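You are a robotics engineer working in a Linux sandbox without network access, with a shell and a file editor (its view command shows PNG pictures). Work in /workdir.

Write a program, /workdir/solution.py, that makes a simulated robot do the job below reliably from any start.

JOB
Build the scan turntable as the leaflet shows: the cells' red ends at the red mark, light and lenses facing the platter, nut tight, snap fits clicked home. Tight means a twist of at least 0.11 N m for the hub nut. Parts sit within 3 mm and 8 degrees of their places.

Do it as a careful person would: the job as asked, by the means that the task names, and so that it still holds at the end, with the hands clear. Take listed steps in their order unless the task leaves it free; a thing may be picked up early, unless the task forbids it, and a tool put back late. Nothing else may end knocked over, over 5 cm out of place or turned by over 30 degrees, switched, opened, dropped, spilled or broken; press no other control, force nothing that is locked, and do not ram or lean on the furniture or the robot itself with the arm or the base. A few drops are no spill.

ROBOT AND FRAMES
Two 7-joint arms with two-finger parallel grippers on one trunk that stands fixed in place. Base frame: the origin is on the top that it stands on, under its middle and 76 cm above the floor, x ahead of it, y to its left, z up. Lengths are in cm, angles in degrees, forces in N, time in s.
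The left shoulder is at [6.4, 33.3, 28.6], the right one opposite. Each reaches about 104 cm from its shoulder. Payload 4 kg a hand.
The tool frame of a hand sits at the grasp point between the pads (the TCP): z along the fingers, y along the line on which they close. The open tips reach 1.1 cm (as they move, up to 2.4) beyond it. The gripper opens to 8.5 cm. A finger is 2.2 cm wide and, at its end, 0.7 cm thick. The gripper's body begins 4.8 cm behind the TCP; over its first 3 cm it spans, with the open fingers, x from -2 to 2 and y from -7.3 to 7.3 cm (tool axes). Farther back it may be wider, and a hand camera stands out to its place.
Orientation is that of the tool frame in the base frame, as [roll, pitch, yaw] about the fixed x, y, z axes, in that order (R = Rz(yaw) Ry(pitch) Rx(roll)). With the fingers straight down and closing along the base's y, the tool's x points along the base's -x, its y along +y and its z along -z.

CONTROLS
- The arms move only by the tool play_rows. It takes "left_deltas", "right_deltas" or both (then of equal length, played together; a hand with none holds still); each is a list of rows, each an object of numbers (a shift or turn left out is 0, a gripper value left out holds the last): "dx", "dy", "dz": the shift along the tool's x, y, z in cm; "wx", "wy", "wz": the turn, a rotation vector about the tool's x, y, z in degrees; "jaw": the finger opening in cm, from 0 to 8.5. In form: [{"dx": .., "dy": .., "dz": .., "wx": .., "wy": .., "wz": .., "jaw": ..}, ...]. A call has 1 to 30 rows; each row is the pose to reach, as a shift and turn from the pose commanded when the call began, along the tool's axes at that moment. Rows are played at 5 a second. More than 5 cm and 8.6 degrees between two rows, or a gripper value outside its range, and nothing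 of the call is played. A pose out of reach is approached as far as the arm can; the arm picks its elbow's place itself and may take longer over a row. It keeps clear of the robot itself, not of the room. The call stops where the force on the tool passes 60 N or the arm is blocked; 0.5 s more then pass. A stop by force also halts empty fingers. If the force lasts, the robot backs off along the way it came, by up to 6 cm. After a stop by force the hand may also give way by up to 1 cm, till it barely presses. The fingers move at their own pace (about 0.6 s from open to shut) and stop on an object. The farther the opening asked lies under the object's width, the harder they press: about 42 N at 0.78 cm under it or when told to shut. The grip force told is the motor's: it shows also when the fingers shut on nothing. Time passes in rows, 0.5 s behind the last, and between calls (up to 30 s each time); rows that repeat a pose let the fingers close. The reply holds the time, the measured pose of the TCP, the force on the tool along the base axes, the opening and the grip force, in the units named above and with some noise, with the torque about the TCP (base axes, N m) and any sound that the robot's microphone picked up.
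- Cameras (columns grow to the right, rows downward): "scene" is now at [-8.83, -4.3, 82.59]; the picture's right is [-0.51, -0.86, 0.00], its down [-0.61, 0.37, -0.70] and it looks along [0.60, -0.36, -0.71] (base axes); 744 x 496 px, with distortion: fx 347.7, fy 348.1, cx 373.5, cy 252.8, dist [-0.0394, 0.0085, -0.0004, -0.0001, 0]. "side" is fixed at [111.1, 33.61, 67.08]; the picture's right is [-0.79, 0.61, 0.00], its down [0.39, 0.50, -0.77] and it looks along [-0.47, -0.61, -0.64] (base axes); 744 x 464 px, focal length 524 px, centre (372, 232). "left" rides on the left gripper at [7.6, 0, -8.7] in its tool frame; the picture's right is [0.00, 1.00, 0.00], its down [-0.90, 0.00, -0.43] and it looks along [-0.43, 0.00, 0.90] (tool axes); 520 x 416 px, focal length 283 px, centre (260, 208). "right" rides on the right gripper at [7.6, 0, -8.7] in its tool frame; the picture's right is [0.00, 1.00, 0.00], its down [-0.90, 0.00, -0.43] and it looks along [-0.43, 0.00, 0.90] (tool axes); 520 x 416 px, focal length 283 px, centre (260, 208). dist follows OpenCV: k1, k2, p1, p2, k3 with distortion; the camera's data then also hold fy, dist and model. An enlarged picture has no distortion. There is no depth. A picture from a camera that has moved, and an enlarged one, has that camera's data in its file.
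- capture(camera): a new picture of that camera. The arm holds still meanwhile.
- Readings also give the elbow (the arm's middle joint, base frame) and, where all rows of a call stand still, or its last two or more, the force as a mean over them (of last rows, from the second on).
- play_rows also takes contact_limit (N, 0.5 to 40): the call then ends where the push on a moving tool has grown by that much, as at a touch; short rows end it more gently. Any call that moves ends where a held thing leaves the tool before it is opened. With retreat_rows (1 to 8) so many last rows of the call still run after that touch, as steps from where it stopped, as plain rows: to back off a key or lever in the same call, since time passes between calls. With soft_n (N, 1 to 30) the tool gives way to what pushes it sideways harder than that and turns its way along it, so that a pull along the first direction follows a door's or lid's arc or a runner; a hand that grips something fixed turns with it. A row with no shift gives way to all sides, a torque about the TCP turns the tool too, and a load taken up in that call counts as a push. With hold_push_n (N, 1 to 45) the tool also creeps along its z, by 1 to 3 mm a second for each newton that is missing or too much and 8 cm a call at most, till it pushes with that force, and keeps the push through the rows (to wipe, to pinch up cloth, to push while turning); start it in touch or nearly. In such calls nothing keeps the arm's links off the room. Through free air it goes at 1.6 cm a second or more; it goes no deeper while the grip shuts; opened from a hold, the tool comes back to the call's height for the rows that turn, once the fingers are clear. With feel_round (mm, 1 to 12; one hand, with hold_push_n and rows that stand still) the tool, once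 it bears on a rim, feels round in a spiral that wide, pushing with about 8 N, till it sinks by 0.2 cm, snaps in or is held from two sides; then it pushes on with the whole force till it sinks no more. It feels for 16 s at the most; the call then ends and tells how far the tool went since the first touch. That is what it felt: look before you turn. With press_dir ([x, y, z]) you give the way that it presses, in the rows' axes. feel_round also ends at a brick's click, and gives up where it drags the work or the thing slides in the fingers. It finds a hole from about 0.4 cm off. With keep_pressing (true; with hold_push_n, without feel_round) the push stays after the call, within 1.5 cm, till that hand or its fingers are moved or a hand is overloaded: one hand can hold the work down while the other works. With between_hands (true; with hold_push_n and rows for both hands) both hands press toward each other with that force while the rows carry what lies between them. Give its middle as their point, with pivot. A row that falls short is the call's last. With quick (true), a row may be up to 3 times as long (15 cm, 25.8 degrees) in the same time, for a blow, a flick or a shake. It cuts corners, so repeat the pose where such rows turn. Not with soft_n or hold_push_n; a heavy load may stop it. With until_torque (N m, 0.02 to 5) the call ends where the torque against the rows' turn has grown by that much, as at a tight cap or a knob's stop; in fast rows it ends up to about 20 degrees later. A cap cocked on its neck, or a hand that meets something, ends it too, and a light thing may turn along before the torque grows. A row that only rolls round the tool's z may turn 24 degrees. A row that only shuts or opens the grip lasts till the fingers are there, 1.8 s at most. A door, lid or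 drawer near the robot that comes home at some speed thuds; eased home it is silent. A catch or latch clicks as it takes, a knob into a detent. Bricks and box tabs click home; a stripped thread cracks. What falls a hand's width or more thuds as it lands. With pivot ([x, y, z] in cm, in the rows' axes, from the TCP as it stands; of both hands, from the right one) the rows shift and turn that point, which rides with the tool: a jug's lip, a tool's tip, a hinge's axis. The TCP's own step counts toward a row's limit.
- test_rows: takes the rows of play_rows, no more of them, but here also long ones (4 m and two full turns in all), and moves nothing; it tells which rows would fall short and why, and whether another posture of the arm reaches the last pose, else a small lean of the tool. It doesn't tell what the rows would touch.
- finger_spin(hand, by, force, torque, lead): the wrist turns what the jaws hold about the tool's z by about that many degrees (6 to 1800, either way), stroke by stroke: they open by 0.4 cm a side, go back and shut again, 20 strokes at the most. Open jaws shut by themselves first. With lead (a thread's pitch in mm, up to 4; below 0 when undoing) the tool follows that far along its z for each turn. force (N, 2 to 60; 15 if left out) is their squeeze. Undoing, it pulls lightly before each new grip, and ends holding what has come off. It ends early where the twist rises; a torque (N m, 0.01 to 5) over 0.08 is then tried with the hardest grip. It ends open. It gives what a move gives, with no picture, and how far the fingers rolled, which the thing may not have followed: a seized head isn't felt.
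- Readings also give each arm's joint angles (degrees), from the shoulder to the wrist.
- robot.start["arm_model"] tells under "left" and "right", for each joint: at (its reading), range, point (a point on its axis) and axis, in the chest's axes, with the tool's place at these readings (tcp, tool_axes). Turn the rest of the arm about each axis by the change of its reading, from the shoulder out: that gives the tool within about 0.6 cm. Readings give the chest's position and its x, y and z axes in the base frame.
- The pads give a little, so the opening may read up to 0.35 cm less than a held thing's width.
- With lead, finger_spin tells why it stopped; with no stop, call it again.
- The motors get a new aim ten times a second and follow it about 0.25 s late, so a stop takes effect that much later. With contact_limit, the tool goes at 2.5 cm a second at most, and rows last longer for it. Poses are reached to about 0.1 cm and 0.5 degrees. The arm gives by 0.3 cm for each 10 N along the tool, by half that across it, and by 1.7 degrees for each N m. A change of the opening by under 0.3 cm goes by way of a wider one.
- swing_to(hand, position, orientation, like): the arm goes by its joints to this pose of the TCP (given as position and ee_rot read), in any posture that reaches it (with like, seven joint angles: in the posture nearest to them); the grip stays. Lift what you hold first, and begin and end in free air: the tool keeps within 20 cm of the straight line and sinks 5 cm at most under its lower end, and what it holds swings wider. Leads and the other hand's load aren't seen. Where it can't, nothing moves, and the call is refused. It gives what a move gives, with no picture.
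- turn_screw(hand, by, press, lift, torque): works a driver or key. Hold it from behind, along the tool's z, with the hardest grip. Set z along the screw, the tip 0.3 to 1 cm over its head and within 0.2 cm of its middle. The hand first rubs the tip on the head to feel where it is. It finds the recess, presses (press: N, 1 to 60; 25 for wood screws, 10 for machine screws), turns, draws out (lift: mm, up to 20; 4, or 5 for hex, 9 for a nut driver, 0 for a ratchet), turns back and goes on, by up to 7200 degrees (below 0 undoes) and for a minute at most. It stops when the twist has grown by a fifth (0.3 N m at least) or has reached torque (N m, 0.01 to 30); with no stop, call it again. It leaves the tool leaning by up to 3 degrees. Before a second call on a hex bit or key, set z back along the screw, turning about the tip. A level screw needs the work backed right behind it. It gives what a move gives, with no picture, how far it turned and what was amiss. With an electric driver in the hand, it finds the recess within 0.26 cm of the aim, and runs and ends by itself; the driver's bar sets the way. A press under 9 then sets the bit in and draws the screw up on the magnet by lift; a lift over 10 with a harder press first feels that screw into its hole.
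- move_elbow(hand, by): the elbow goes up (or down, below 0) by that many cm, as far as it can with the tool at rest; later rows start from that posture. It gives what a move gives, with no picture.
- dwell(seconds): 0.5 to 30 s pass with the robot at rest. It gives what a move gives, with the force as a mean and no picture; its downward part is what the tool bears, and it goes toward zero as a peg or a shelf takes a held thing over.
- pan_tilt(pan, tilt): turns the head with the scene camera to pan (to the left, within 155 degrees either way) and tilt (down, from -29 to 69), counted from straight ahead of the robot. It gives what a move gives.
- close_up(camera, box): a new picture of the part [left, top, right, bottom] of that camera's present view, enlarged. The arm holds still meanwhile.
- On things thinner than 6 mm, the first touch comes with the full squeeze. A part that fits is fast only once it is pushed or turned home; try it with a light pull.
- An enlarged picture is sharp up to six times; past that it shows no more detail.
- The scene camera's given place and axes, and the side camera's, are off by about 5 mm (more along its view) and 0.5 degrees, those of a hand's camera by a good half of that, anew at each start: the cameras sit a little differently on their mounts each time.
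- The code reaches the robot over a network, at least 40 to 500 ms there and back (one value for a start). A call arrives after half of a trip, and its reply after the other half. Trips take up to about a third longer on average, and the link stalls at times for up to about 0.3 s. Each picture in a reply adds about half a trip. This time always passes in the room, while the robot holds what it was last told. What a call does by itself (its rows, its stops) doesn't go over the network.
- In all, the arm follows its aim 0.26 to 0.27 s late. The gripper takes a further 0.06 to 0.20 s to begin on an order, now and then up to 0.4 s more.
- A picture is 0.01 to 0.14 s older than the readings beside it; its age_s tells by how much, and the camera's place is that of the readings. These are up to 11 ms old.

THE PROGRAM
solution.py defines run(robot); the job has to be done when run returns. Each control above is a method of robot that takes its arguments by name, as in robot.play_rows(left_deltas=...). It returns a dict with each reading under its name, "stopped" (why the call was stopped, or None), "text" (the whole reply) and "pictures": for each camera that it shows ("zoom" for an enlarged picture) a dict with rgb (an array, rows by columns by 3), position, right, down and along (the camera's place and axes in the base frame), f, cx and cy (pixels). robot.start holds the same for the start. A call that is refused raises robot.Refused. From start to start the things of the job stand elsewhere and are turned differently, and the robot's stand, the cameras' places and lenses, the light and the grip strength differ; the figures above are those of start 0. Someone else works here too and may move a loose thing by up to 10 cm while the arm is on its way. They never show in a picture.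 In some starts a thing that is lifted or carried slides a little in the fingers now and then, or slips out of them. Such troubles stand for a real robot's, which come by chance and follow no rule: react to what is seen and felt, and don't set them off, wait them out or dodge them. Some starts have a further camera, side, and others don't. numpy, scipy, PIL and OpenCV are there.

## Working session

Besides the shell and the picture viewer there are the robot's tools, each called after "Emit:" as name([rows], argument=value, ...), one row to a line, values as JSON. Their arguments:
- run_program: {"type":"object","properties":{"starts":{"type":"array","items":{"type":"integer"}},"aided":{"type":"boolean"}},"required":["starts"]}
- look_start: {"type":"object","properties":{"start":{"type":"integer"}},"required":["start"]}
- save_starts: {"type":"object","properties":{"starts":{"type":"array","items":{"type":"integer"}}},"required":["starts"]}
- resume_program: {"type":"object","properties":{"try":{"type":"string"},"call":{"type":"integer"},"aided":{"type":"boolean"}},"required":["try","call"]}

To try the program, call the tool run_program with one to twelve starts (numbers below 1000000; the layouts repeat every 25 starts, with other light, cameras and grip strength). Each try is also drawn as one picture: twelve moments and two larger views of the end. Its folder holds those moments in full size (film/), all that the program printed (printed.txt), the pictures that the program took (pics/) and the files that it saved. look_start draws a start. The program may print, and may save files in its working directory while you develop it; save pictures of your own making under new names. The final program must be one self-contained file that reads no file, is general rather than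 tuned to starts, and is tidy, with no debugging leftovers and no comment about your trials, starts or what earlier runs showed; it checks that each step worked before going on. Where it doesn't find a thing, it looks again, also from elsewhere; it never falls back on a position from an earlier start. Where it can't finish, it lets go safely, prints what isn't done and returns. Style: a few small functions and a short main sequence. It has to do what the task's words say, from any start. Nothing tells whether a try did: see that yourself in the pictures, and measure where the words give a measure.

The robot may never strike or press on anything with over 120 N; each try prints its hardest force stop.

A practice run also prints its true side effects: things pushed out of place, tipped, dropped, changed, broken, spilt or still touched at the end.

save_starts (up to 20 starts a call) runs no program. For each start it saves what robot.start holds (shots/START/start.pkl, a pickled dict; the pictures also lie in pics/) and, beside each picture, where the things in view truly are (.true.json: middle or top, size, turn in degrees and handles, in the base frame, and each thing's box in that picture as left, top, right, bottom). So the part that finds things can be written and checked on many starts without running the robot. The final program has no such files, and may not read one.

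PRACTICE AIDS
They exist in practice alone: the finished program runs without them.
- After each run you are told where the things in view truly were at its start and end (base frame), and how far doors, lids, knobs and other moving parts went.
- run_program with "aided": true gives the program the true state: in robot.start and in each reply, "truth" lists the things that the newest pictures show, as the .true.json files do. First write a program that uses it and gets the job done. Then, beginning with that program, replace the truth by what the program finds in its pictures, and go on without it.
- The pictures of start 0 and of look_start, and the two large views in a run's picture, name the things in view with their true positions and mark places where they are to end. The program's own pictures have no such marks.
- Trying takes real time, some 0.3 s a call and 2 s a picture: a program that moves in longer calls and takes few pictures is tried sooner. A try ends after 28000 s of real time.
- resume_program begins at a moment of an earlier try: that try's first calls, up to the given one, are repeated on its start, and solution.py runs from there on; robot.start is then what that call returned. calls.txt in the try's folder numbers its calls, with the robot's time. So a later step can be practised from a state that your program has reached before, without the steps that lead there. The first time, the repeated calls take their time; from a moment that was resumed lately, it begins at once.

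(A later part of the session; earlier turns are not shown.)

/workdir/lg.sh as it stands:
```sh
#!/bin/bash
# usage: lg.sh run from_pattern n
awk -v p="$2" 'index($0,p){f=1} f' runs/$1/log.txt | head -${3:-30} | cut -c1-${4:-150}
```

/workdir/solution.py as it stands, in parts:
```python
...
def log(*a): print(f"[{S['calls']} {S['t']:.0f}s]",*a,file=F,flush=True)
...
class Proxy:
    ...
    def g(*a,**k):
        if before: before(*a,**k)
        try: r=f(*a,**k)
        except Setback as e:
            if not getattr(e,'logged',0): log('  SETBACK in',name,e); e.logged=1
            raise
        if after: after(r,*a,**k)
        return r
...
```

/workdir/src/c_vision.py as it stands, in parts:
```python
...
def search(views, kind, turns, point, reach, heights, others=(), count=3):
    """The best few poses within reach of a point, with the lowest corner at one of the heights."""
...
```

Emit:
run_program(starts=[40,41,42,118,46,47,48,61,62,69], aided=true)

```text
start 40: the program ran to its end; ended at 1738 s after 753 calls; force stops 0; side effects: none; picture: runs/030_start40/film.png
truly, at the start (base frame, cm): control card middle [35.9, -41.0, 2.6], turned -68.0 degrees; support roller middle [58.0, -39.6, 2.1], turned 45.0 degrees; support roller middle [62.2, -35.4, 2.1], turned 45.0 degrees; support roller middle [66.5, -31.1, 2.1], turned 45.0 degrees; thrust bush middle [54.5, -1.1, 0.5], turned -58.0 degrees; dotted platter middle [68.9, -4.6, 2.0], turned 45.0 degrees; gear motor middle [29.2, -45.5, 2.4], turned 160.0 degrees; drive wheel middle [28.6, -35.9, 1.8], turned -51.0 degrees; battery cell middle [56.0, -44.5, 1.6], turned 124.0 degrees; battery cell middle [48.6, -41.1, 1.6], turned -135.0 degrees; battery cover middle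 [32.9, -58.6, 2.2], turned -167.0 degrees; speed knob middle [42.7, -44.1, 1.8], turned 159.0 degrees; hub nut middle [73.1, -17.3, 1.9], turned 32.0 degrees; prop stage middle [82.3, -19.0, 2.6], turned 143.0 degrees; camera mast middle [80.8, 5.0, 7.6], turned 106.0 degrees; fill light middle [95.3, 1.4, 1.0], turned 174.0 degrees
truly, at the end (base frame, cm): control card middle [45.9, -34.8, 4.2], turned 45.0 degrees; support roller middle [54.6, -27.0, 3.3], turned -75.0 degrees; support roller middle [48.7, -21.1, 3.3], turned 165.0 degrees; support roller middle [56.8, -18.9, 3.3], turned 45.0 degrees; thrust bush middle [53.4, -22.2, 3.9], turned -77.0 degrees; dotted platter middle [53.3, -22.3, 5.5], turned 34.0 degrees; gear motor middle [47.9, -27.8, 3.6], turned -134.0 degrees; drive wheel middle [47.9, -27.8, 5.0], turned -35.0 degrees; battery cell middle [42.8, -31.8, 3.1], turned 45.0 degrees; battery cell middle [40.5, -29.5, 3.1], turned 45.0 degrees; battery cover middle [43.3, -32.3, 5.0], turned 45.0 degrees; speed knob middle [45.9, -34.8, 5.6], turned 170.0 degrees; hub nut middle [53.4, -22.3, 7.7], turned 34.0 degrees; prop stage middle [53.3, -22.3, 7.6], turned 142.0 degrees; camera mast middle [59.2, -16.5, 8.8], turned 45.0 degrees; fill light middle [58.3, -17.4, 11.3], turned 46.0 degrees
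cover: it slipped out of the fingers
The turntable is built.

start 41: the program ran to its end; ended at 1875 s after 762 calls; force stops 0; side effects: none; picture: runs/030_start41/film.png
truly, at the start (base frame, cm): control card middle [83.2, 22.6, 2.6], turned 66.0 degrees; support roller middle [60.8, 43.9, 2.1], turned 135.0 degrees; support roller middle [56.6, 48.1, 2.1], turned 135.0 degrees; support roller middle [52.4, 52.4, 2.1], turned 135.0 degrees; thrust bush middle [30.0, 72.7, 1.4], turned -163.0 degrees; dotted platter middle [23.1, 49.3, 2.0], turned 121.0 degrees; gear motor middle [76.4, 8.5, 2.4], turned -129.0 degrees; drive wheel middle [73.4, 21.1, 1.8], turned -67.0 degrees; battery cell middle [68.3, 38.6, 1.9], turned 135.0 degrees; battery cell middle [63.1, 36.8, 2.0], turned 122.0 degrees; battery cover middle [61.7, 9.4, 2.2], turned -178.0 degrees; speed knob middle [58.2, 39.0, 1.8], turned -131.0 degrees; hub nut middle [41.4, 55.7, 1.9], turned -31.0 degrees; prop stage middle [27.6, 82.1, 2.2], turned 154.0 degrees; camera mast middle [13.4, 57.0, 7.6], turned 126.0 degrees; fill light middle [19.2, 73.6, 1.6], turned 56.0 degrees
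truly, at the end (base frame, cm): control card middle [56.1, 31.8, 4.2], turned 135.0 degrees; support roller middle [40.1, 42.6, 3.3], turned -45.0 degrees; support roller middle [48.1, 40.5, 3.3], turned 15.0 degrees; support roller middle [42.2, 34.6, 3.3], turned -105.0 degrees; thrust bush middle [43.5, 39.2, 3.9], turned 147.0 degrees; dotted platter middle [43.5, 39.2, 5.5], turned 87.0 degrees; gear motor middle [48.9, 33.8, 3.6], turned -45.0 degrees; drive wheel middle [48.9, 33.8, 4.9], turned -62.0 degrees; battery cell middle [50.7, 26.4, 3.1], turned 135.0 degrees; battery cell middle [52.9, 28.6, 3.1], turned 135.0 degrees; battery cover middle [53.5, 29.2, 5.0], turned 135.0 degrees; speed knob middle [56.1, 31.8, 5.6], turned -141.0 degrees; hub nut middle [43.5, 39.2, 7.7], turned -46.0 degrees; prop stage middle [43.5, 39.2, 7.6], turned 86.0 degrees; camera mast middle [37.7, 45.0, 8.8], turned 135.0 degrees; fill light middle [38.5, 44.1, 11.3], turned 135.0 degrees
cell: the fingers did not get hold of it
drive wheel: the fingers did not get hold of it
light: it is no longer where it was
The turntable is built.

start 42: the program ran to its end; ended at 1445 s after 691 calls; force stops 0; side effects: none; picture: runs/030_start42/film.png
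truly, at the start (base frame, cm): control card middle [32.5, -33.9, 2.6], turned 161.0 degrees; support roller middle [58.0, -39.6, 2.1], turned 45.0 degrees; support roller middle [62.2, -35.4, 2.1], turned 45.0 degrees; support roller middle [66.5, -31.1, 2.1], turned 45.0 degrees; thrust bush middle [39.9, -21.1, 1.4], turned 167.0 degrees; dotted platter middle [68.9, -4.6, 2.0], turned 45.0 degrees; gear motor middle [38.0, -38.5, 2.4], turned -108.0 degrees; drive wheel middle [61.8, -41.7, 1.8], turned 54.0 degrees; battery cell middle [52.7, -47.1, 1.9], turned 45.0 degrees; battery cell middle [49.2, -43.5, 1.9], turned 45.0 degrees; battery cover middle [24.9, -45.8, 2.2], turned 140.0 degrees; speed knob middle [50.0, -53.1, 1.8], turned -47.0 degrees; hub nut middle [68.9, -24.3, 1.9], turned -43.0 degrees; prop stage middle [82.1, -14.6, 2.6], turned -111.0 degrees; camera mast middle [84.6, 14.4, 1.0], turned -35.0 degrees; fill light middle [83.7, -6.7, 1.9], turned -109.0 degrees
truly, at the end (base frame, cm): control card middle [46.0, -34.8, 4.2], turned -135.0 degrees; support roller middle [54.6, -26.9, 3.3], turned -75.0 degrees; support roller middle [48.7, -21.0, 3.3], turned 165.0 degrees; support roller middle [56.9, -18.9, 3.3], turned 45.0 degrees; thrust bush middle [53.5, -22.2, 3.9], turned 167.0 degrees; dotted platter middle [53.5, -22.2, 5.5], turned 32.0 degrees; gear motor middle [47.9, -27.7, 3.6], turned -135.0 degrees; drive wheel middle [47.9, -27.7, 4.9], turned 68.0 degrees; battery cell middle [42.8, -31.7, 3.1], turned 45.0 degrees; battery cell middle [40.5, -29.5, 3.1], turned 45.0 degrees; battery cover middle [43.4, -32.3, 5.0], turned 45.0 degrees; speed knob middle [46.0, -34.8, 5.6], turned -25.0 degrees; hub nut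 middle [53.4, -22.3, 7.7], turned -32.0 degrees; prop stage middle [53.5, -22.2, 7.6], turned -109.0 degrees; camera mast middle [59.2, -16.5, 8.8], turned 45.0 degrees; fill light middle [58.3, -17.4, 11.3], turned 45.0 degrees
The turntable is built.

start 118: the program ran to its end; ended at 1427 s after 675 calls; force stops 0; side effects: none; picture: runs/030_start118/film.png
truly, at the start (base frame, cm): control card middle [24.7, -56.6, 2.6], turned 91.0 degrees; support roller middle [58.0, -39.6, 2.1], turned 45.0 degrees; support roller middle [62.2, -35.4, 2.1], turned 45.0 degrees; support roller middle [66.5, -31.1, 2.1], turned 45.0 degrees; thrust bush middle [51.6, -1.6, 0.5], turned 148.0 degrees; dotted platter middle [68.9, -4.6, 2.0], turned 45.0 degrees; gear motor middle [44.0, -56.4, 2.4], turned -164.0 degrees; drive wheel middle [31.5, -51.9, 1.8], turned 101.0 degrees; battery cell middle [54.4, -47.8, 1.6], turned -33.0 degrees; battery cell middle [46.3, -49.0, 1.6], turned 128.0 degrees; battery cover middle [26.5, -40.5, 2.2], turned 134.0 degrees; speed knob middle [34.1, -21.7, 0.9], turned -157.0 degrees; hub nut middle [71.4, -15.0, 1.9], turned 51.0 degrees; prop stage middle [77.0, -20.5, 2.6], turned -130.0 degrees; camera mast middle [41.8, -10.1, 6.7], turned -29.0 degrees; fill light middle [82.7, 3.1, 1.9], turned 18.0 degrees
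truly, at the end (base frame, cm): control card middle [45.9, -34.8, 4.2], turned -135.0 degrees; support roller middle [54.7, -26.9, 3.3], turned -75.0 degrees; support roller middle [48.7, -21.0, 3.3], turned 165.0 degrees; support roller middle [56.9, -18.8, 3.3], turned 45.0 degrees; thrust bush middle [53.4, -22.3, 3.9], turned -172.0 degrees; dotted platter middle [53.4, -22.2, 5.5], turned 35.0 degrees; gear motor middle [47.9, -27.7, 3.6], turned -135.0 degrees; drive wheel middle [47.9, -27.7, 4.9], turned 139.0 degrees; battery cell middle [40.5, -29.4, 3.2], turned 45.0 degrees; battery cell middle [42.8, -31.7, 3.1], turned 45.0 degrees; battery cover middle [43.3, -32.3, 5.0], turned 45.0 degrees; speed knob middle [45.9, -34.8, 5.6], turned -152.0 degrees; hub nut middle [53.4, -22.2, 7.7], turned 50.0 degrees; prop stage middle [53.4, -22.2, 7.6], turned -130.0 degrees; camera mast middle [59.2, -16.5, 8.8], turned 45.0 degrees; fill light middle [58.3, -17.4, 11.3], turned 46.0 degrees
mast: there is no way to take hold of it
The turntable is built.

start 46: the program ran to its end; ended at 1730 s after 742 calls; force stops 0; side effects: none; picture: runs/030_start46/film.png
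truly, at the start (base frame, cm): control card middle [80.5, 9.6, 2.3], turned 103.0 degrees; support roller middle [60.8, 43.9, 2.1], turned 135.0 degrees; support roller middle [56.6, 48.1, 2.1], turned 135.0 degrees; support roller middle [52.3, 52.3, 2.1], turned 135.0 degrees; thrust bush middle [25.2, 36.3, 0.5], turned -27.0 degrees; dotted platter middle [25.8, 54.8, 2.0], turned 135.0 degrees; gear motor middle [74.9, 19.6, 2.4], turned 107.0 degrees; drive wheel middle [46.4, 19.6, 1.4], turned -38.0 degrees; battery cell middle [74.7, 31.5, 1.6], turned -52.0 degrees; battery cell middle [70.0, 28.5, 1.6], turned 110.0 degrees; battery cover middle [64.6, 7.4, 2.2], turned 45.0 degrees; speed knob middle [68.5, 41.8, 1.8], turned 132.0 degrees; hub nut middle [45.4, 56.6, 1.9], turned 38.0 degrees; prop stage middle [35.3, 73.9, 2.6], turned -47.0 degrees; camera mast middle [35.7, 59.8, 7.6], turned 153.0 degrees; fill light middle [22.7, 67.8, 1.9], turned 135.0 degrees
truly, at the end (base frame, cm): control card middle [56.0, 31.7, 4.2], turned 135.0 degrees; support roller middle [40.2, 42.6, 3.3], turned -45.0 degrees; support roller middle [42.2, 34.6, 3.3], turned -106.0 degrees; support roller middle [48.1, 40.4, 3.3], turned -165.0 degrees; thrust bush middle [43.5, 39.3, 3.9], turned -179.0 degrees; dotted platter middle [43.5, 39.2, 5.5], turned 62.0 degrees; gear motor middle [48.9, 33.7, 3.6], turned 135.0 degrees; drive wheel middle [48.9, 33.7, 4.9], turned -121.0 degrees; battery cell middle [50.6, 26.3, 3.1], turned 134.0 degrees; battery cell middle [52.9, 28.6, 3.1], turned 135.0 degrees; battery cover middle [53.5, 29.1, 5.1], turned 135.0 degrees; speed knob middle [56.0, 31.7, 5.6], turned 108.0 degrees; hub nut middle [43.5, 39.2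, 7.7], turned 22.0 degrees; prop stage middle [43.5, 39.2, 7.6], turned -90.0 degrees; camera mast middle [37.7, 45.1, 8.8], turned 134.0 degrees; fill light middle [38.6, 44.2, 11.3], turned 135.0 degrees
motor: the fingers did not get hold of it
bush: it is no longer where it was
The turntable is built.

start 47: the program ran to its end; ended at 1409 s after 677 calls; force stops 0; side effects: none; picture: runs/030_start47/film.png
truly, at the start (base frame, cm): control card middle [81.2, 15.7, 2.6], turned -112.0 degrees; support roller middle [60.8, 43.9, 2.1], turned 135.0 degrees; support roller middle [56.6, 48.1, 2.1], turned 135.0 degrees; support roller middle [52.3, 52.3, 2.1], turned 135.0 degrees; thrust bush middle [48.4, 62.1, 1.4], turned 146.0 degrees; dotted platter middle [28.1, 55.5, 2.0], turned -24.0 degrees; gear motor middle [53.6, 14.3, 2.4], turned -164.0 degrees; drive wheel middle [84.3, 25.3, 1.8], turned 81.0 degrees; battery cell middle [73.4, 32.4, 1.6], turned 26.0 degrees; battery cell middle [59.8, 37.9, 1.6], turned -18.0 degrees; battery cover middle [72.2, 6.0, 2.2], turned -16.0 degrees; speed knob middle [59.6, 50.7, 1.8], turned 143.0 degrees; hub nut middle [44.8, 58.1, 1.9], turned 151.0 degrees; prop stage middle [35.7, 69.6, 2.6], turned -98.0 degrees; camera mast middle [11.2, 44.2, 6.7], turned 5.0 degrees; fill light middle [22.7, 67.8, 1.9], turned 135.0 degrees
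truly, at the end (base frame, cm): control card middle [56.1, 31.7, 4.2], turned 135.0 degrees; support roller middle [40.0, 42.7, 3.3], turned -46.0 degrees; support roller middle [48.1, 40.5, 3.3], turned 14.0 degrees; support roller middle [42.2, 34.6, 3.3], turned -105.0 degrees; thrust bush middle [43.4, 39.2, 3.9], turned 126.0 degrees; dotted platter middle [43.5, 39.2, 5.5], turned -59.0 degrees; gear motor middle [48.9, 33.7, 3.6], turned 135.0 degrees; drive wheel middle [48.9, 33.7, 4.9], turned 65.0 degrees; battery cell middle [52.9, 28.6, 3.1], turned 135.0 degrees; battery cell middle [50.7, 26.3, 3.1], turned 135.0 degrees; battery cover middle [53.5, 29.2, 5.0], turned 135.0 degrees; speed knob middle [56.1, 31.7, 5.6], turned 119.0 degrees; hub nut middle [43.5, 39.2, 7.7], turned 127.0 degrees; prop stage middle [43.5, 39.2, 7.6], turned -136.0 degrees; camera mast middle [37.7, 45.0, 8.8], turned 135.0 degrees; fill light middle [38.6, 44.1, 11.3], turned 135.0 degrees
The turntable is built.

start 48: the program ran to its end; ended at 1659 s after 777 calls; force stops 0; side effects: none; picture: runs/030_start48/film.png
truly, at the start (base frame, cm): control card middle [19.2, -59.8, 2.6], turned 58.0 degrees; support roller middle [50.9, -39.6, 2.1], turned 45.0 degrees; support roller middle [55.2, -35.4, 2.1], turned 45.0 degrees; support roller middle [59.4, -31.2, 2.1], turned 45.0 degrees; thrust bush middle [48.2, -4.3, 1.2], turned -164.0 degrees; dotted platter middle [61.9, -4.6, 2.0], turned 45.0 degrees; gear motor middle [39.3, -55.2, 2.4], turned 40.0 degrees; drive wheel middle [55.3, -42.8, 1.4], turned -32.0 degrees; battery cell middle [45.6, -47.1, 1.9], turned 45.0 degrees; battery cell middle [42.1, -43.5, 1.9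], turned 45.0 degrees; battery cover middle [23.1, -38.3, 2.2], turned 125.0 degrees; speed knob middle [31.8, -22.1, 1.8], turned -159.0 degrees; hub nut middle [70.4, -23.8, 1.9], turned 126.0 degrees; prop stage middle [65.8, -19.5, 2.6], turned -1.0 degrees; camera mast middle [76.3, 9.5, 6.7], turned -54.0 degrees; fill light middle [87.9, -3.5, 1.0], turned 175.0 degrees
truly, at the end (base frame, cm): control card middle [38.8, -34.9, 4.2], turned -135.0 degrees; support roller middle [47.5, -26.9, 3.3], turned 105.0 degrees; support roller middle [41.6, -21.0, 3.3], turned -14.0 degrees; support roller middle [49.6, -18.9, 3.3], turned 45.0 degrees; thrust bush middle [46.3, -22.3, 3.9], turned -116.0 degrees; dotted platter middle [46.3, -22.3, 5.5], turned 28.0 degrees; gear motor middle [40.8, -27.7, 3.6], turned 46.0 degrees; drive wheel middle [40.8, -27.7, 4.9], turned 18.0 degrees; battery cell middle [33.4, -29.5, 3.1], turned 45.0 degrees; battery cell middle [35.7, -31.7, 3.1], turned 45.0 degrees; battery cover middle [36.3, -32.3, 5.1], turned 45.0 degrees; speed knob middle [38.8, -34.9, 5.6], turned -158.0 degrees; hub nut middle [46.3, -22.2, 7.7], turned 132.0 degrees; prop stage middle [46.3, -22.3, 7.6], turned -1.0 degrees; camera mast middle [52.1, -16.4, 8.8], turned 45.0 degrees; fill light middle [51.2, -17.3, 11.3], turned 46.0 degrees
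mast: it slipped out of the fingers
light: it slipped out of the fingers
The turntable is built.

start 61: the program ran to its end; ended at 1564 s after 693 calls; force stops 0; side effects: none; picture: runs/030_start61/film.png
truly, at the start (base frame, cm): control card middle [45.4, -51.3, 2.6], turned 90.0 degrees; support roller middle [58.0, -39.6, 2.1], turned 45.0 degrees; support roller middle [62.2, -35.4, 2.1], turned 45.0 degrees; support roller middle [66.5, -31.1, 2.1], turned 45.0 degrees; thrust bush middle [52.4, 4.2, 0.5], turned -119.0 degrees; dotted platter middle [69.4, -8.2, 2.0], turned 39.0 degrees; gear motor middle [32.2, -25.6, 2.1], turned 86.0 degrees; drive wheel middle [60.2, -43.4, 1.8], turned 125.0 degrees; battery cell middle [52.7, -47.1, 1.9], turned 45.0 degrees; battery cell middle [49.2, -43.5, 1.9], turned 45.0 degrees; battery cover middle [22.9, -45.0, 2.2], turned 80.0 degrees; speed knob middle [57.3, -32.0, 1.8], turned -150.0 degrees; hub nut middle [68.7, -22.2, 1.9], turned 57.0 degrees; prop stage middle [82.3, -19.0, 2.6], turned -22.0 degrees; camera mast middle [50.7, -3.7, 6.7], turned -102.0 degrees; fill light middle [84.1, 2.4, 1.9], turned -21.0 degrees
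truly, at the end (base frame, cm): control card middle [45.8, -34.9, 4.2], turned -135.0 degrees; support roller middle [54.5, -26.8, 3.3], turned 105.0 degrees; support roller middle [56.8, -18.8, 3.3], turned 45.0 degrees; support roller middle [48.7, -21.0, 3.3], turned -15.0 degrees; thrust bush middle [53.3, -22.2, 3.9], turned -140.0 degrees; dotted platter middle [53.3, -22.2, 5.5], turned 31.0 degrees; gear motor middle [47.9, -27.7, 3.6], turned 45.0 degrees; drive wheel middle [47.9, -27.7, 4.9], turned 142.0 degrees; battery cell middle [40.5, -29.4, 3.1], turned 44.0 degrees; battery cell middle [42.7, -31.7, 3.1], turned 45.0 degrees; battery cover middle [43.3, -32.2, 5.1], turned 45.0 degrees; speed knob middle [45.8, -34.9, 5.6], turned -149.0 degrees; hub nut middle [53.4, -22.2, 7.7], turned 68.0 degrees; prop stage middle [53.3, -22.2, 7.6], turned -13.0 degrees; camera mast middle [59.2, -16.5, 8.8], turned 45.0 degrees; fill light middle [58.3, -17.3, 11.3], turned 44.0 degrees
The turntable is built.

start 62: the program ran to its end; ended at 965 s after 472 calls; force stops 0; side effects: none; picture: runs/030_start62/film.png
truly, at the start (base frame, cm): control card middle [86.0, 19.8, 2.6], turned -158.0 degrees; support roller middle [60.8, 43.9, 2.1], turned 135.0 degrees; support roller middle [56.6, 48.1, 2.1], turned 135.0 degrees; support roller middle [52.3, 52.3, 2.1], turned 135.0 degrees; thrust bush middle [35.9, 66.5, 1.4], turned -176.0 degrees; dotted platter middle [21.1, 48.6, 2.0], turned 147.0 degrees; gear motor middle [74.1, 29.1, 2.4], turned -156.0 degrees; drive wheel middle [62.9, 26.0, 1.8], turned -64.0 degrees; battery cell middle [68.9, 40.2, 1.6], turned 64.0 degrees; battery cell middle [64.7, 35.0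, 1.9], turned 135.0 degrees; battery cover middle [67.6, 11.5, 2.2], turned 39.0 degrees; speed knob middle [59.8, 8.3, 1.8], turned 99.0 degrees; hub nut middle [37.8, 54.9, 1.9], turned -99.0 degrees; prop stage middle [33.5, 34.1, 2.6], turned 135.0 degrees; camera mast middle [23.2, 32.5, 6.7], turned 45.0 degrees; fill light middle [11.0, 62.5, 1.9], turned 94.0 degrees
truly, at the end (base frame, cm): control card middle [56.2, 31.7, 4.2], turned 135.0 degrees; support roller middle [60.8, 43.9, 2.1], turned 135.0 degrees; support roller middle [56.6, 48.1, 2.1], turned 135.0 degrees; support roller middle [52.4, 52.3, 2.1], turned 135.0 degrees; thrust bush middle [35.9, 66.5, 1.4], turned -176.0 degrees; dotted platter middle [21.1, 48.6, 2.0], turned 148.0 degrees; gear motor middle [49.0, 33.7, 3.7], turned 134.0 degrees; drive wheel middle [49.0, 33.7, 5.0], turned -53.0 degrees; battery cell middle [53.0, 28.6, 3.1], turned 135.0 degrees; battery cell middle [50.7, 26.4, 3.1], turned 135.0 degrees; battery cover middle [53.5, 29.2, 5.0], turned 135.0 degrees; speed knob middle [56.2, 31.7, 5.6], turned 120.0 degrees; hub nut middle [37.8, 54.9, 1.9], turned -99.0 degrees; prop stage middle [33.5, 34.1, 2.6], turned 135.0 degrees; camera mast middle [23.2, 32.5, 6.7], turned 45.0 degrees; fill light middle [11.0, 62.5, 1.9], turned 94.0 degrees
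drive wheel: the fingers did not get hold of it
Stopped, as the drive wheel could not be fitted.
Not fitted: drive wheel, bush, roller, roller, roller, platter, nut, stage, mast, light, camera head

start 69: the program ran to its end; ended at 1711 s after 830 calls; force stops 0; side effects: none; picture: runs/030_start69/film.png
truly, at the start (base frame, cm): control card middle [22.3, -48.5, 2.6], turned 65.0 degrees; support roller middle [58.0, -39.6, 2.1], turned 45.0 degrees; support roller middle [62.2, -35.4, 2.1], turned 45.0 degrees; support roller middle [66.5, -31.1, 2.1], turned 45.0 degrees; thrust bush middle [74.6, -28.8, 1.4], turned -58.0 degrees; dotted platter middle [68.0, -2.8, 2.0], turned -108.0 degrees; gear motor middle [29.8, -58.6, 2.4], turned -1.0 degrees; drive wheel middle [24.0, -37.1, 1.8], turned 92.0 degrees; battery cell middle [55.2, -41.4, 1.6], turned 135.0 degrees; battery cell middle [49.2, -43.5, 1.9], turned 45.0 degrees; battery cover middle [29.7, -45.3, 2.2], turned 45.0 degrees; speed knob middle [31.0, -36.2, 1.8], turned -41.0 degrees; hub nut middle [78.0, -23.1, 1.9], turned 13.0 degrees; prop stage middle [91.9, -11.0, 2.6], turned -10.0 degrees; camera mast middle [71.9, -18.2, 7.6], turned 2.0 degrees; fill light middle [91.1, 2.7, 1.0], turned 127.0 degrees
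truly, at the end (base frame, cm): control card middle [45.8, -34.9, 4.2], turned 45.0 degrees; support roller middle [54.6, -26.9, 3.3], turned -75.0 degrees; support roller middle [48.7, -21.0, 3.3], turned 165.0 degrees; support roller middle [56.8, -18.8, 3.3], turned 45.0 degrees; thrust bush middle [53.4, -22.3, 3.9], turned -47.0 degrees; dotted platter middle [53.4, -22.3, 5.5], turned -124.0 degrees; gear motor middle [47.9, -27.7, 3.6], turned 45.0 degrees; drive wheel middle [47.9, -27.7, 4.9], turned 113.0 degrees; battery cell middle [42.8, -31.7, 3.1], turned 45.0 degrees; battery cell middle [40.5, -29.4, 3.1], turned 45.0 degrees; battery cover middle [43.3, -32.3, 5.0], turned 45.0 degrees; speed knob middle [45.8, -34.9, 5.6], turned -32.0 degrees; hub nut middle [53.4, -22.3, 7.7], turned -34.0 degrees; prop stage middle [53.4, -22.3, 7.6], turned 29.0 degrees; camera mast middle [59.2, -16.5, 8.8], turned 45.0 degrees; fill light middle [58.3, -17.4, 11.3], turned 45.0 degrees
cell: the fingers did not get hold of it
nut: it is no longer where it was
nut: it is no longer where it was
The turntable is built.
```

```bash
cd /workdir; for s in 40 41 42 118 46 47 48 61 62 69; do echo "--- $s"; grep -n -E "SETBACK|leant|REFUSED|pop|thud|NOT SEEN|refasten|UNSEEN|crack" runs/030_start$s/log.txt | cut -c1-120; done; ./lg.sh 030_start62 "== motor" 90 140
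```

```text
--- 40
50:[181 422s]   SETBACK in move it slipped out of the fingers
108:[327 721s]       play_rows heard: pop
111:[331 727s]   inserted [0.02 0.02 0.93] ['pop', 'snap'] F [ 2.1 -0.5 -0.5]
112:[333 730s]   TEST refasten
113:[342 747s]   refastened motor False
114:[350 762s]   refastened motor False
247:[735 1696s]   TEST refasten
248:[735 1696s]   refastened mast False
--- 41
23:[117 297s]   SETBACK in grasp the fingers did not get hold of it
111:[326 752s]   TEST refasten
113:[331 762s]   SETBACK in grasp the fingers did not get hold of it
126:[367 839s]       play_rows heard: pop
129:[370 844s]   inserted [-0.01  0.03  0.38] ['pop'] F [ 1.9  0.3 -0.3]
130:[376 856s]       play_rows heard: pop
132:[379 861s]   refastened motor False
241:[656 1622s]   SETBACK in pick it is no longer where it was
243:[672 1659s]   inspect NOT SEEN
246:[686 1698s]   inspect NOT SEEN
247:[692 1713s]   inspect NOT SEEN
269:[747 1834s]   TEST refasten
270:[747 1834s]   refastened mast False
--- 42
89:[253 490s]   TEST refasten
90:[263 507s]   refastened motor False
231:[674 1410s]   TEST refasten
232:[674 1410s]   refastened mast False
--- 118
95:[289 560s]   TEST refasten
96:[297 575s]   refastened motor False
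189:[537 1157s]   SETBACK in move there is no way to take hold of it
191:[552 1197s]   inspect NOT SEEN
227:[643 1372s]   TEST refasten
228:[643 1372s]   refastened mast False
--- 46
79:[261 576s]       play_rows heard: pop
90:[298 650s]   SETBACK in grasp the fingers did not get hold of it
100:[323 703s]       play_rows heard: pop
104:[327 709s]   inserted [-0.04  0.01 -0.06] ['pop', 'snap'] F [-1.81 -0.25  6.59]
120:[366 788s]   TEST refasten
121:[374 805s]   refastened motor False
128:[391 842s]   SETBACK in pick it is no longer where it was
130:[406 872s]   inspect NOT SEEN
250:[720 1682s]   TEST refasten
251:[720 1682s]   refastened mast False
--- 47
79:[249 483s]       play_rows heard: pop
99:[303 575s]   TEST refasten
100:[307 583s]       play_rows heard: pop
102:[310 588s]   refastened motor False
230:[662 1373s]   TEST refasten
231:[662 1373s]   refastened mast False
--- 48
74:[235 479s]       play_rows heard: pop
86:[275 550s]       play_rows heard: pop
90:[282 559s]   inserted [-0.02  0.01 -0.  ] ['pop', 'snap'] F [-1.58 -3.72  5.92]
106:[319 631s]   TEST refasten
107:[327 646s]   refastened motor False
204:[571 1262s]   SETBACK in move it slipped out of the fingers
235:[682 1475s]       play_rows heard: thud | stopped in row 16 (right hand): the held thing left the tool; the commande
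237:[685 1479s]   SETBACK in move it slipped out of the fingers
267:[763 1628s]   TEST refasten
268:[763 1628s]   refastened mast False
--- 61
74:[215 475s]       play_rows heard: pop
84:[255 549s]       play_rows heard: pop
90:[263 560s]   inserted [-0.06 -0.04 -0.13] ['pop', 'snap'] F [-1.87 -2.9   3.52]
106:[299 629s]   TEST refasten
107:[307 646s]   refastened motor False
238:[673 1524s]   TEST refasten
239:[673 1524s]   refastened mast False
--- 62
94:[283 604s]   TEST refasten
96:[288 614s]   SETBACK in grasp the fingers did not get hold of it
107:[321 680s]       play_rows heard: pop
112:[327 689s]   inserted [-0.02 -0.06  0.71] ['pop'] F [-0.1  0.1  0.4]
113:[337 707s]   refastened motor False
--- 69
18:[92 224s]   SETBACK in grasp the fingers did not get hold of it
109:[320 642s]   TEST refasten
110:[330 660s]   refastened motor False
172:[479 930s]   SETBACK in pick it is no longer where it was
178:[503 982s]   SETBACK in pick it is no longer where it was
180:[521 1009s]   inspect NOT SEEN
261:[814 1677s]   TEST refasten
262:[814 1677s]   refastened mast False
[229 496s] == motor
[236 513s]   inspect motor at [-28.75 -14.56   0.29] upset 0.0 score 0.69 err [-0.09  0.03  0.  ] moved 1.17
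[236 513s]   grip w 4.4 open 5.7 cost 0 tilt 0->0 goal [-7.75  0.    0.  ] tool [0.   0.   2.91]
[242 525s]   in hand: seen-held [-0.03  0.02  0.01] [0.21 1.41 0.06] score 0.71  [-0.08  0.02 -0.  ]
[242 525s]   picked opening 4.43 q [  4.  66.   1.  43.  -1.  70. -27.]
[244 530s]   in hand: seen-held [-0.04  0.02  0.03] [0.22 1.56 0.03] score 0.71  [-0.07  0.07 -0.07]
[246 535s]       play_rows heard: snap
[246 535s]   sink over 0.02 aside [-0.01 -0.02] F [ 0.1  0.5 -2.4]
[246 535s]   inserted [-0.01 -0.02  0.02] ['snap'] F [ 0.1  0.5 -2.4]
[254 547s]   base moved [-0.02  0.01] [0.24] 0.66
[254 547s]   inspect motor at [-7.78  0.03  1.49] upset 0.0 score 0.71 err [-0.08  0.05 -0.01] moved 0.06
[254 547s] DONE motor [-0.03  0.03 -0.01] 0.5deg cpu 78 real 985
[254 547s] == drive wheel
[261 563s]   inspect drive wheel at [-23.14  -4.28  -0.35] upset 0.0 score 0.71 err [-0.07 -0.06 -0.04] moved 0.11
[261 563s]   grip w 2.4 open 3.7 cost 0 tilt 0->0 goal [-7.79  0.03  1.92] tool [0.   0.   2.65]
[267 573s]   in hand: seen-held [-0.04  0.02  0.  ] [ 0.    0.37 -0.01] score 0.78  [-0.09  0.06 -0.04]
[267 573s]   picked opening 2.39 q [ 4. 52. -5. 78.  5. 50. -5.]
[269 577s]   in hand: seen-held [-0.04  0.02  0.01] [-0.02  0.37 -0.02] score 0.72  [-0.12 -0.02  0.02]
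[271 582s]   sink over -0.09 aside [-0.02 -0.04] F [-1.5 -0.2  0.9]
[271 582s]   inserted [-0.02 -0.03  0.31] [] F [-1.5 -0.2  0.9]
[279 594s]   base moved [-0.05  0.04] [-0.06] 0.65
[279 594s]   inspect drive wheel at [-7.79 -0.04  2.98] upset 0.0 score 0.73 err [-0.03 -0.08  0.09] moved 0.10
[282 603s]       play_rows heard: snap
[283 604s]   pressed ['snap']
[283 604s]   TEST refasten
[286 611s]   release empty: opening 4.5 z 6.17
[288 614s]   SETBACK in grasp the fingers did not get hold of it
[292 622s]   base moved [-0.   -0.11] [-0.03] 0.71
[298 633s]   base moved [-0.   0.1] [0.05] 0.65
[298 633s]   inspect drive wheel at [-7.8   0.01  2.8 ] upset 0.0 score 0.73 err [-0.05 -0.02 -0.  ] moved 0.19
[298 633s]   reviewed; fitted 6
[304 646s]   base moved [ 0.02 -0.01] [-0.06] 0.67
[304 646s]   inspect drive wheel at [-7.8   0.02  2.82] upset 0.0 score 0.72 err [-0.07 -0.    0.03] moved 0.04
[310 660s]   pressed []
[316 669s]   base moved [-0.02 -0.01] [0.02] 0.66
[316 669s]   inspect drive wheel at [-7.74  0.03  2.83] upset 0.0 score 0.72 err [-0.1   0.02  0.03] moved 0.04
[316 669s]   grip w 2.4 open 3.7 cost 0 tilt 0->0 goal [-7.79  0.03  1.92] tool [0.   0.   2.65]
[321 680s]       play_rows heard: pop
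[322 680s]   in hand: seen-held [-0.02  0.03  0.02] [0.04 0.56 0.01] score 0.73  [-0.09 -0.    0.03]
[322 680s]   picked opening 2.38 q [ -1.  35.  -0. 108.  -0.  37.  -2.]
[324 683s]   in hand: seen-held [-0.02  0.03  0.02] [0.03 0.62 0.01] score 0.70  [-0.06  0.03  0.05]
[327 689s]   sink over 0.31 aside [-0.01 -0.05] F [-0.1  0.1  0.4]
[327 689s]   inserted [-0.02 -0.06  0.71] ['pop'] F [-0.1  0.1  0.4]
[337 707s]   refastened motor False
[343 717s]   base moved [0.05 0.01] [0.08] 0.65
[343 717s]   inspect drive wheel at [-7.78  0.05  2.95] upset 0.0 score 0.75 err [-0.12  0.02  0.05] moved 0.54
[349 731s]   pressed []
[355 740s]   base moved [-0.05 -0.02] [-0.1] 0.67
[355 740s]   inspect drive wheel at [-7.78  0.04  2.79] upset 0.0 score 0.73 err [-0.08 -0.   -0.01] moved 0.17
[361 754s]   pressed []
[367 763s]   base moved [-0.02  0.01] [0.04] 0.66
[367 763s]   inspect drive wheel at [-7.79  0.03  2.86] upset 0.0 score 0.70 err [-0.04 -0.03  0.06] moved 0.08
[367 763s]   grip w 2.4 open 3.7 cost 0 tilt 0->0 goal [-7.79  0.03  1.92] tool [0.   0.   2.65]
[373 774s]   in hand: seen-held [-0.04  0.02  0.01] [-0.01  0.44  0.  ] score 0.72  [-0.04 -0.01  0.06]
[373 774s]   picked opening 2.36 q [ -4.  36.  -5. 108.   5.  36.  -2.]
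[375 777s]   in hand: seen-held [-0.04  0.02  0.02] [-0.02  0.49  0.  ] score 0.67  [-0.09 -0.02  0.09]
[378 783s]   sink over 0.20 aside [ 0.03 -0.03] F [ 0.5  1.7 -0.4]
[378 783s]   inserted [ 0.04 -0.02  0.6 ] [] F [ 0.5  1.7 -0.4]
[386 795s]   base moved [ 0.03 -0.03] [-0.09] 0.66
[386 795s]   inspect drive wheel at [-7.77  0.04  2.95] upset 0.0 score 0.71 err [-0.08  0.02  0.05] moved 0.42
[392 809s]   pressed []
[398 819s]   base moved [-0.04  0.01] [0.08] 0.66
[398 819s]   inspect drive wheel at [-7.74  0.05  2.81] upset 0.0 score 0.68 err [-0.08  0.    0.02] moved 0.14
[404 832s]   pressed []
[410 842s]   base moved [0.03 0.03] [0.04] 0.66
[410 842s]   inspect drive wheel at [-7.8   0.01  2.8 ] upset 0.0 score 0.77 err [-0.05 -0.01  0.  ] moved 0.03
[410 842s]   grip w 2.4 open 3.7 cost 0 tilt 0->0 goal [-7.79  0.03  1.92] tool [0.   0.   2.65]
[416 853s]   in hand: seen-held [-0.05  0.03 -0.  ] [0.04 0.44 0.02] score 0.73  [-0.05 -0.02  0.  ]
[416 853s]   picked opening 2.42 q [ -4.  35.  -4. 109.   4.  36.  -7.]
[418 856s]   in hand: seen-held [-0.05  0.03  0.  ] [0.04 0.49 0.02] score 0.73  [-0.06  0.03  0.02]
[420 860s]   sink over 0.13 aside [ 0.02 -0.  ] F [-0.8  0.1 -0.1]
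[420 860s]   inserted [ 0.02 -0.01  0.53] [] F [-0.8  0.1 -0.1]
[428 872s]   base moved [-0.01 -0.05] [-0.07] 0.65
[428 872s]   inspect drive wheel at [-7.76  0.03  2.96] upset 0.0 score 0.72 err [-0.07  0.03  0.06] moved 0.34
[434 887s]   pressed []
[440 896s]   base moved [-0.    0.01] [0.04] 0.66
[440 896s]   inspect drive wheel at [-7.77  0.01  2.83] upset 0.0 score 0.71 err [-0.05  0.02  0.04] moved 0.13
[446 910s]   pressed []
[452 919s]   base moved [0.01 0.01] [0.06] 0.66
[452 919s]   inspect drive wheel at [-7.8  -0.    2.84] upset 0.0 score 0.72 err [-0.03  0.02  0.05] moved 0.02
[452 919s]   grip w 2.4 open 3.7 cost 0 tilt 0->0 goal [-7.79  0.03  1.92] tool [0.   0.   2.65]
[458 930s]   in hand: seen-held [-0.02  0.03  0.02] [-0.03  0.51 -0.  ] score 0.70  [-0.04  0.02  0.05]
[458 930s]   picked opening 2.37 q [ -9.  36. -11. 108.  11.  37.  -8.]
[460 934s]   in hand: seen-held [-0.02  0.03  0.03] [-0.05  0.57  0.  ] score 0.71  [ 0.   -0.07  0.04]
[462 938s]   sink over 0.18 aside [ 0.03 -0.07] F [-0.5 -0.3  0.7]
[462 938s]   inserted [ 0.03 -0.07  0.58] [] F [-0.5 -0.3  0.7]
[465 943s] END 6
```

```bash
cd /workdir; for d in runs/027_* runs/028_* runs/029_* runs/030_*; do awk -v d=$d '/== motor/{f=1} /== drive wheel/{f=0} f&&/grip w/{g=$4" "$5" "$6" "$7" "$8" "$9" "$10" "$11; t=$(NF-2)$(NF-1)$NF} f&&/picked/{q=$0; sub(/.*picked/,"",q)} f&&/heard/{s=$0; sub(/.*heard:/,"",s); n=$1; h=h n s} f&&/inserted/{i=$0; sub(/.*F /,"",i); ins=ins i} END{print substr(d,6),g,t,"|",h,"|",ins}' $d/log.txt; done | cut -c1-190
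```

```text
027_start0 w 4.4 open 5.7 cost 0 tilt 0->0 [0.0.2.91] | [240 snap | [-2.86 -1.93  6.11]
027_start11   |  | 
027_start12 w 4.4 open 5.7 cost 0 tilt 0->0 [0.0.2.91] | [241 snap | [0.   0.91 6.2 ]
027_start19   |  | 
027_start20 w 3.2 open 4.5 cost 0 tilt 13->0 [0.0.3.07] | [266 snap[267 pop | [-2.7  -0.11  5.96]
027_start24   |  | 
027_start7   |  | 
027_start9   |  | 
028_start26 w 3.2 open 4.5 cost 0 tilt 0->0 [0.0.3.07] | [234 pop[248 snap | [-3.09 -0.11 10.54]
028_start29 w 4.4 open 5.7 cost 0 tilt 17->0 [0.0.2.91] | [283 snap | [-4.29  1.18  6.48]
028_start32 w 4.4 open 5.7 cost 10 tilt 15->10 [-0.330.3.13] | [215 snap | [-0.7 -0.8 -0.5]
028_start34 w 3.2 open 4.5 cost 0 tilt 0->0 [0.0.3.07] | [223 snap[224 pop | [-2.99 -2.37  6.08]
028_start36 w 3.2 open 4.5 cost 10 tilt 7->10 [-0.-0.363.29] |  | 
028_start37 w 4.4 open 5.7 cost 0 tilt 0->0 [0.0.2.91] |  | 
028_start44 w 4.4 open 5.7 cost 0 tilt 0->0 [0.0.2.91] | [283 snap | [-4.06 -1.63  6.33]
028_start49   |  | 
029_start27 w 4.4 open 5.7 cost 0 tilt 0->0 [0.0.2.91] | [224 snap | [-1.4  -0.26  1.27]
029_start28 w 3.2 open 4.5 cost 0 tilt 0->0 [0.0.3.07] | [248 snap[249 pop | [-1.29  0.33  1.14]
029_start30 w 4.4 open 5.7 cost 0 tilt 0->0 [0.0.2.91] | [217 snap | [-3.23 -2.32  6.19]
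029_start31 w 4.4 open 5.7 cost 22 tilt 30->30 [-0.520.3.15] | [229 snap | [-0.24 -3.1   6.52]
029_start33 w 3.2 open 4.5 cost 22 tilt 10->10 [-0.-0.133.38] | [226 snap | [-2.5  -2.91  5.9 ]
029_start35 w 4.4 open 5.7 cost 0 tilt 0->0 [0.0.2.91] | [228 snap | [-0.5  0.2 -2.3]
029_start38 w 4.4 open 5.7 cost 0 tilt 0->0 [0.0.2.91] | [248 snap | [-0.6 -1.9 -2.6]
029_start39 w 4.4 open 5.7 cost 0 tilt 0->0 [0.0.2.91] | [236 snap | [-4.45  0.82  6.44]
030_start118 w 4.4 open 5.7 cost 0 tilt 0->0 [0.0.2.91] | [246 snap | [-0.6  -0.04  1.26]
030_start40 w 4.4 open 5.7 cost 0 tilt 0->0 [0.0.2.91] | [300 snap | [-0.88  1.93 10.62]
030_start41 w 3.2 open 4.5 cost 10 tilt 10->10 [0.0.363.29] | [289 snap | [-1.6  -0.49  6.1 ]
030_start42 w 3.2 open 4.5 cost 0 tilt 2->0 [0.0.3.07] | [217 snap | [-1.43 -2.29  2.06]
030_start46 w 4.4 open 5.7 cost 0 tilt 0->0 [0.0.2.91] | [259 snap[261 pop[323 pop[327 snap | [ 2.9  2.  -2.6][-1.81 -0.25  6.59]
030_start47 w 4.4 open 5.7 cost 0 tilt 0->0 [0.0.2.91] | [248 snap[249 pop[262 snap | [ 3.   0.7 -2. ]
030_start48 w 4.4 open 5.7 cost 0 tilt 0->0 [0.0.2.91] | [234 snap[235 pop[275 pop[282 snap | [-0.22 -0.77  1.08][-1.58 -3.72  5.92]
030_start61 w 4.4 open 5.7 cost 0 tilt 0->0 [0.0.2.91] | [214 snap[215 pop[255 pop[263 snap | [-1.55 -0.34  6.13][-1.87 -2.9   3.52]
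030_start62 w 4.4 open 5.7 cost 0 tilt 0->0 [0.0.2.91] | [246 snap | [ 0.1  0.5 -2.4]
030_start69 w 4.4 open 5.7 cost 0 tilt 0->0 [0.0.2.91] | [279 snap | [-2.42  0.75 10.69]
```

```bash
cd /workdir; ./lg.sh 030_start48 "== motor" 24 140; echo; ./lg.sh 030_start47 "== motor" 34 140
```

```text
[215 441s] == motor
[221 453s]   inspect motor at [-28.23 -18.35   0.29] upset 0.0 score 0.71 err [0.01 0.05 0.  ] moved 0.17
[221 453s]   grip w 3.2 open 4.5 cost 0 tilt 0->0 goal [-7.75  0.    0.  ] tool [0.   0.   3.07]
[229 466s]   in hand: seen-held [-0.02 -0.05  0.03] [-0.17  0.36  0.12] score 0.68  [0.01 0.03 0.  ]
[229 466s]   picked opening 3.20 q [-25.  36.  12. 116. -14.  30.  -2.]
[231 472s]   in hand: seen-held [-0.02 -0.05  0.04] [-0.19  0.41  0.07] score 0.81  [ 0.05  0.05 -0.05]
[234 478s]       play_rows heard: snap
[234 478s]   sink over -0.00 aside [-0.05  0.02] F [-0.22 -0.77  1.08]
[234 478s]   inserted [-0.05  0.01 -0.  ] ['snap'] F [-0.22 -0.77  1.08]
[235 479s]       play_rows heard: pop
[242 490s]   base moved [-0.04 -0.04] [-0.28] 0.64
[242 490s]   inspect motor at [-7.77  0.02  1.39] upset 0.0 score 0.75 err [-0.    0.08 -0.11] moved 0.11
[250 505s]   pressed []
[256 514s]   base moved [0.02 0.03] [0.18] 0.71
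[256 514s]   inspect motor at [-7.76  0.04  1.4 ] upset 0.0 score 0.75 err [-0.01  0.11 -0.1 ] moved 0.04
[262 527s]   pressed []
[268 536s]   base moved [-0.04 -0.02] [0.09] 0.65
[268 536s]   inspect motor at [-7.75  0.03  1.51] upset 0.0 score 0.74 err [-0.    0.07  0.01] moved 0.12
[268 536s]   grip w 4.4 open 5.7 cost 0 tilt 0->0 goal [-7.75  0.    0.  ] tool [0.   0.   2.91]
[274 547s]   in hand: seen-held [ 0.   -0.04  0.01] [-0.44  1.53 -0.01] score 0.78  [0.   0.06 0.01]
[274 547s]   picked opening 4.37 q [  2.  32.  -9. 123.  11.  25.  25.]
[275 550s]       play_rows heard: pop
[276 550s]   in hand: seen-held [-0.   -0.04  0.01] [-0.48  1.63 -0.04] score 0.68  [-0.02  0.07  0.  ]
[281 557s]   sink over 0.13 aside [0.02 0.07] F [-0.67 -2.44  1.04]

[228 447s] == motor
[236 460s]   inspect motor at [-24.86  10.41   0.3 ] upset 0.0 score 0.64 err [-0.06 -0.01  0.  ] moved 1.43
[236 460s]   grip w 4.4 open 5.7 cost 0 tilt 0->0 goal [-7.75 -0.    0.  ] tool [0.   0.   2.91]
[244 473s]   in hand: seen-held [-0.02 -0.02  0.01] [-0.2   0.96 -0.22] score 0.74  [-0.06 -0.    0.  ]
[244 473s]   picked opening 4.40 q [ 31.  46.  16.  93. -16.  44. -25.]
[246 478s]   in hand: seen-held [-0.02 -0.02  0.01] [-0.23  1.04 -0.22] score 0.73  [-0.06  0.04 -0.1 ]
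[248 482s]       play_rows heard: snap
[248 482s]   sink over -0.04 aside [ 0.   -0.01] F [ 3.   0.7 -2. ]
[248 482s]   inserted [ 0.   -0.02 -0.04] ['snap'] F [ 3.   0.7 -2. ]
[249 483s]       play_rows heard: pop
[256 494s]   base moved [-0.04  0.03] [0.1] 0.67
[256 494s]   inspect motor at [-7.7  -0.01  1.37] upset 3.3 score 0.72 err [-0.03  0.08 -0.13] moved 0.12
[262 506s]       play_rows heard: snap
[263 507s]   pressed ['snap']
[269 515s]   base moved [ 0.02 -0.04] [-0.05] 0.69
[269 515s]   inspect motor at [-7.77  0.01  1.44] upset 0.0 score 0.74 err [-0.09  0.04 -0.06] moved 0.07
[269 515s] DONE motor [-0.02  0.01 -0.06] 0.1deg cpu 64 real 914
[269 515s] == drive wheel
[277 529s]   inspect drive wheel at [-38.67 -19.14  -0.35] upset 0.0 score 0.77 err [-0.03  0.02 -0.04] moved 0.10
[277 529s]   grip w 2.4 open 3.7 cost 10 tilt 20->20 goal [-7.77  0.01  1.87] tool [0.72 0.   2.83]
[285 539s]   in hand: seen-held [-0.01 -0.02  0.03] [-0.    0.14  0.  ] score 0.79  [-0.03  0.05 -0.04]
[285 539s]   picked opening 2.38 q [  9.  66.  11.  48. -12.  46.   5.]
[287 546s]   in hand: seen-held [-0.02 -0.02  0.06] [-0.01  0.1   0.  ] score 0.78  [-0.06  0.1  -0.05]
[291 551s]   sink over -0.06 aside [0.01 0.01] F [0.5 0.9 0. ]
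[291 551s]   inserted [0.   0.   0.35] [] F [0.5 0.9 0. ]
[299 565s]   base moved [-0.03  0.03] [0.05] 0.73
[299 565s]   inspect drive wheel at [-7.8  -0.03  2.92] upset 0.0 score 0.80 err [-0.04  0.02  0.02] moved 0.16
[302 574s]       play_rows heard: snap
[303 575s]   pressed ['snap']
[303 575s]   TEST refasten
[307 583s]       play_rows heard: pop
[308 585s]       play_rows heard: snap
[310 588s]   refastened motor False
[316 596s]   base moved [0.02 0.01] [-0.04] 0.70
```

```bash
cd /workdir; python - <<'E'
import glob,re,collections,numpy as np
D=collections.defaultdict(list)
for f in sorted(glob.glob('runs/029*/log.txt')+glob.glob('runs/030*/log.txt')+glob.glob('runs/028*/log.txt')):
    kind=None;n=0;g=None;ins=False
    for l in open(f):
        if '== ' in l:
            k=l.split('== ')[1].strip(); n=n+1 if k==kind else 1; kind=k
        m=re.search(r'grip w (\S+) open (\S+) cost \S+ tilt \d+->(\d+)',l)
        if m: g=m.groups()
        if 'inserted' in l: ins=True
        m=re.search(r'base moved \[(.*?)\] \[(.*?)\]',l)
        if m and ins:
            ins=False; D[(kind,n if kind in('cell','roller') else 0,g[0],g[1])].append([*map(float,m[1].split()),float(m[2])])
np.set_printoptions(precision=2,suppress=True)
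for k,v in sorted(D.items()):
    v=np.array(v); print(k,len(v),v.mean(0),v.std(0))
E
for s in 46 61 42; do grep -A3 "== motor" runs/030_start$s/log.txt | grep "grip w" | cut -c1-100; done
```

```text
('bush', 0, '2.6', '3.9') 22 [-0.02  0.    0.07] [0.03 0.02 0.09]
('camera head', 0, '3.8', '5.1') 14 [ 0.01 -0.    0.05] [0.03 0.02 0.12]
('camera head', 0, '5.38', '6.7') 8 [ 0.   -0.02 -0.04] [0.03 0.03 0.07]
('cell', 1, '1.38', '2.1') 1 [ 0.01 -0.06 -0.11] [0. 0. 0.]
('cell', 1, '1.38', '2.7') 25 [-0.    0.    0.02] [0.03 0.02 0.08]
('cell', 2, '1.38', '2.1') 16 [ 0.    0.01 -0.04] [0.04 0.03 0.12]
('cell', 2, '1.38', '2.7') 10 [ 0.01  0.02 -0.06] [0.03 0.04 0.08]
('control card', 0, '1.6', '2.9') 26 [0.03 0.   0.02] [0.02 0.02 0.1 ]
('cover', 0, '1.24', '2.5') 25 [-0.02 -0.01 -0.06] [0.03 0.04 0.12]
('drive wheel', 0, '2.4', '3.7') 27 [-0.    0.   -0.01] [0.03 0.03 0.06]
('knob', 0, '2.2', '3.5') 25 [-0.01  0.01 -0.01] [0.03 0.02 0.1 ]
('light', 0, '4.8', '6.1') 22 [-0.    0.    0.01] [0.04 0.02 0.08]
('mast', 0, '1.98', '3.3') 22 [-0.   -0.01  0.01] [0.03 0.02 0.09]
('motor', 0, '3.2', '4.5') 9 [-0.04 -0.01 -0.06] [0.02 0.04 0.14]
('motor', 0, '4.4', '5.7') 17 [-0.02 -0.01  0.01] [0.02 0.02 0.1 ]
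('nut', 0, '2.36', '3.7') 22 [0.   0.   0.06] [0.02 0.02 0.09]
('platter', 0, '3.9', '5.2') 2 [ 0.01 -0.03 -0.01] [0.01 0.   0.03]
('platter', 0, '5', '6.3') 20 [ 0.01 -0.01 -0.01] [0.03 0.02 0.07]
('roller', 1, '2.17', '3.5') 22 [-0.01  0.   -0.01] [0.03 0.02 0.11]
('roller', 2, '2.17', '3.5') 22 [ 0.01 -0.01  0.04] [0.03 0.03 0.08]
('roller', 3, '2.17', '3.5') 22 [-0.   -0.   -0.02] [0.04 0.04 0.08]
('stage', 0, '5', '6.3') 22 [-0.02  0.   -0.07] [0.02 0.02 0.1 ]
[249 550s]   grip w 3.2 open 4.5 cost 0 tilt 0->0 goal [-7.75  0.    0.  ] tool [0.   0.   3.07]
[203 448s]   grip w 3.2 open 4.5 cost 10 tilt 7->10 goal [-7.75 -0.    0.  ] tool [-0.   -0.36  3.29
[206 408s]   grip w 3.2 open 4.5 cost 0 tilt 2->0 goal [-7.75  0.    0.  ] tool [0.   0.   3.07]
```

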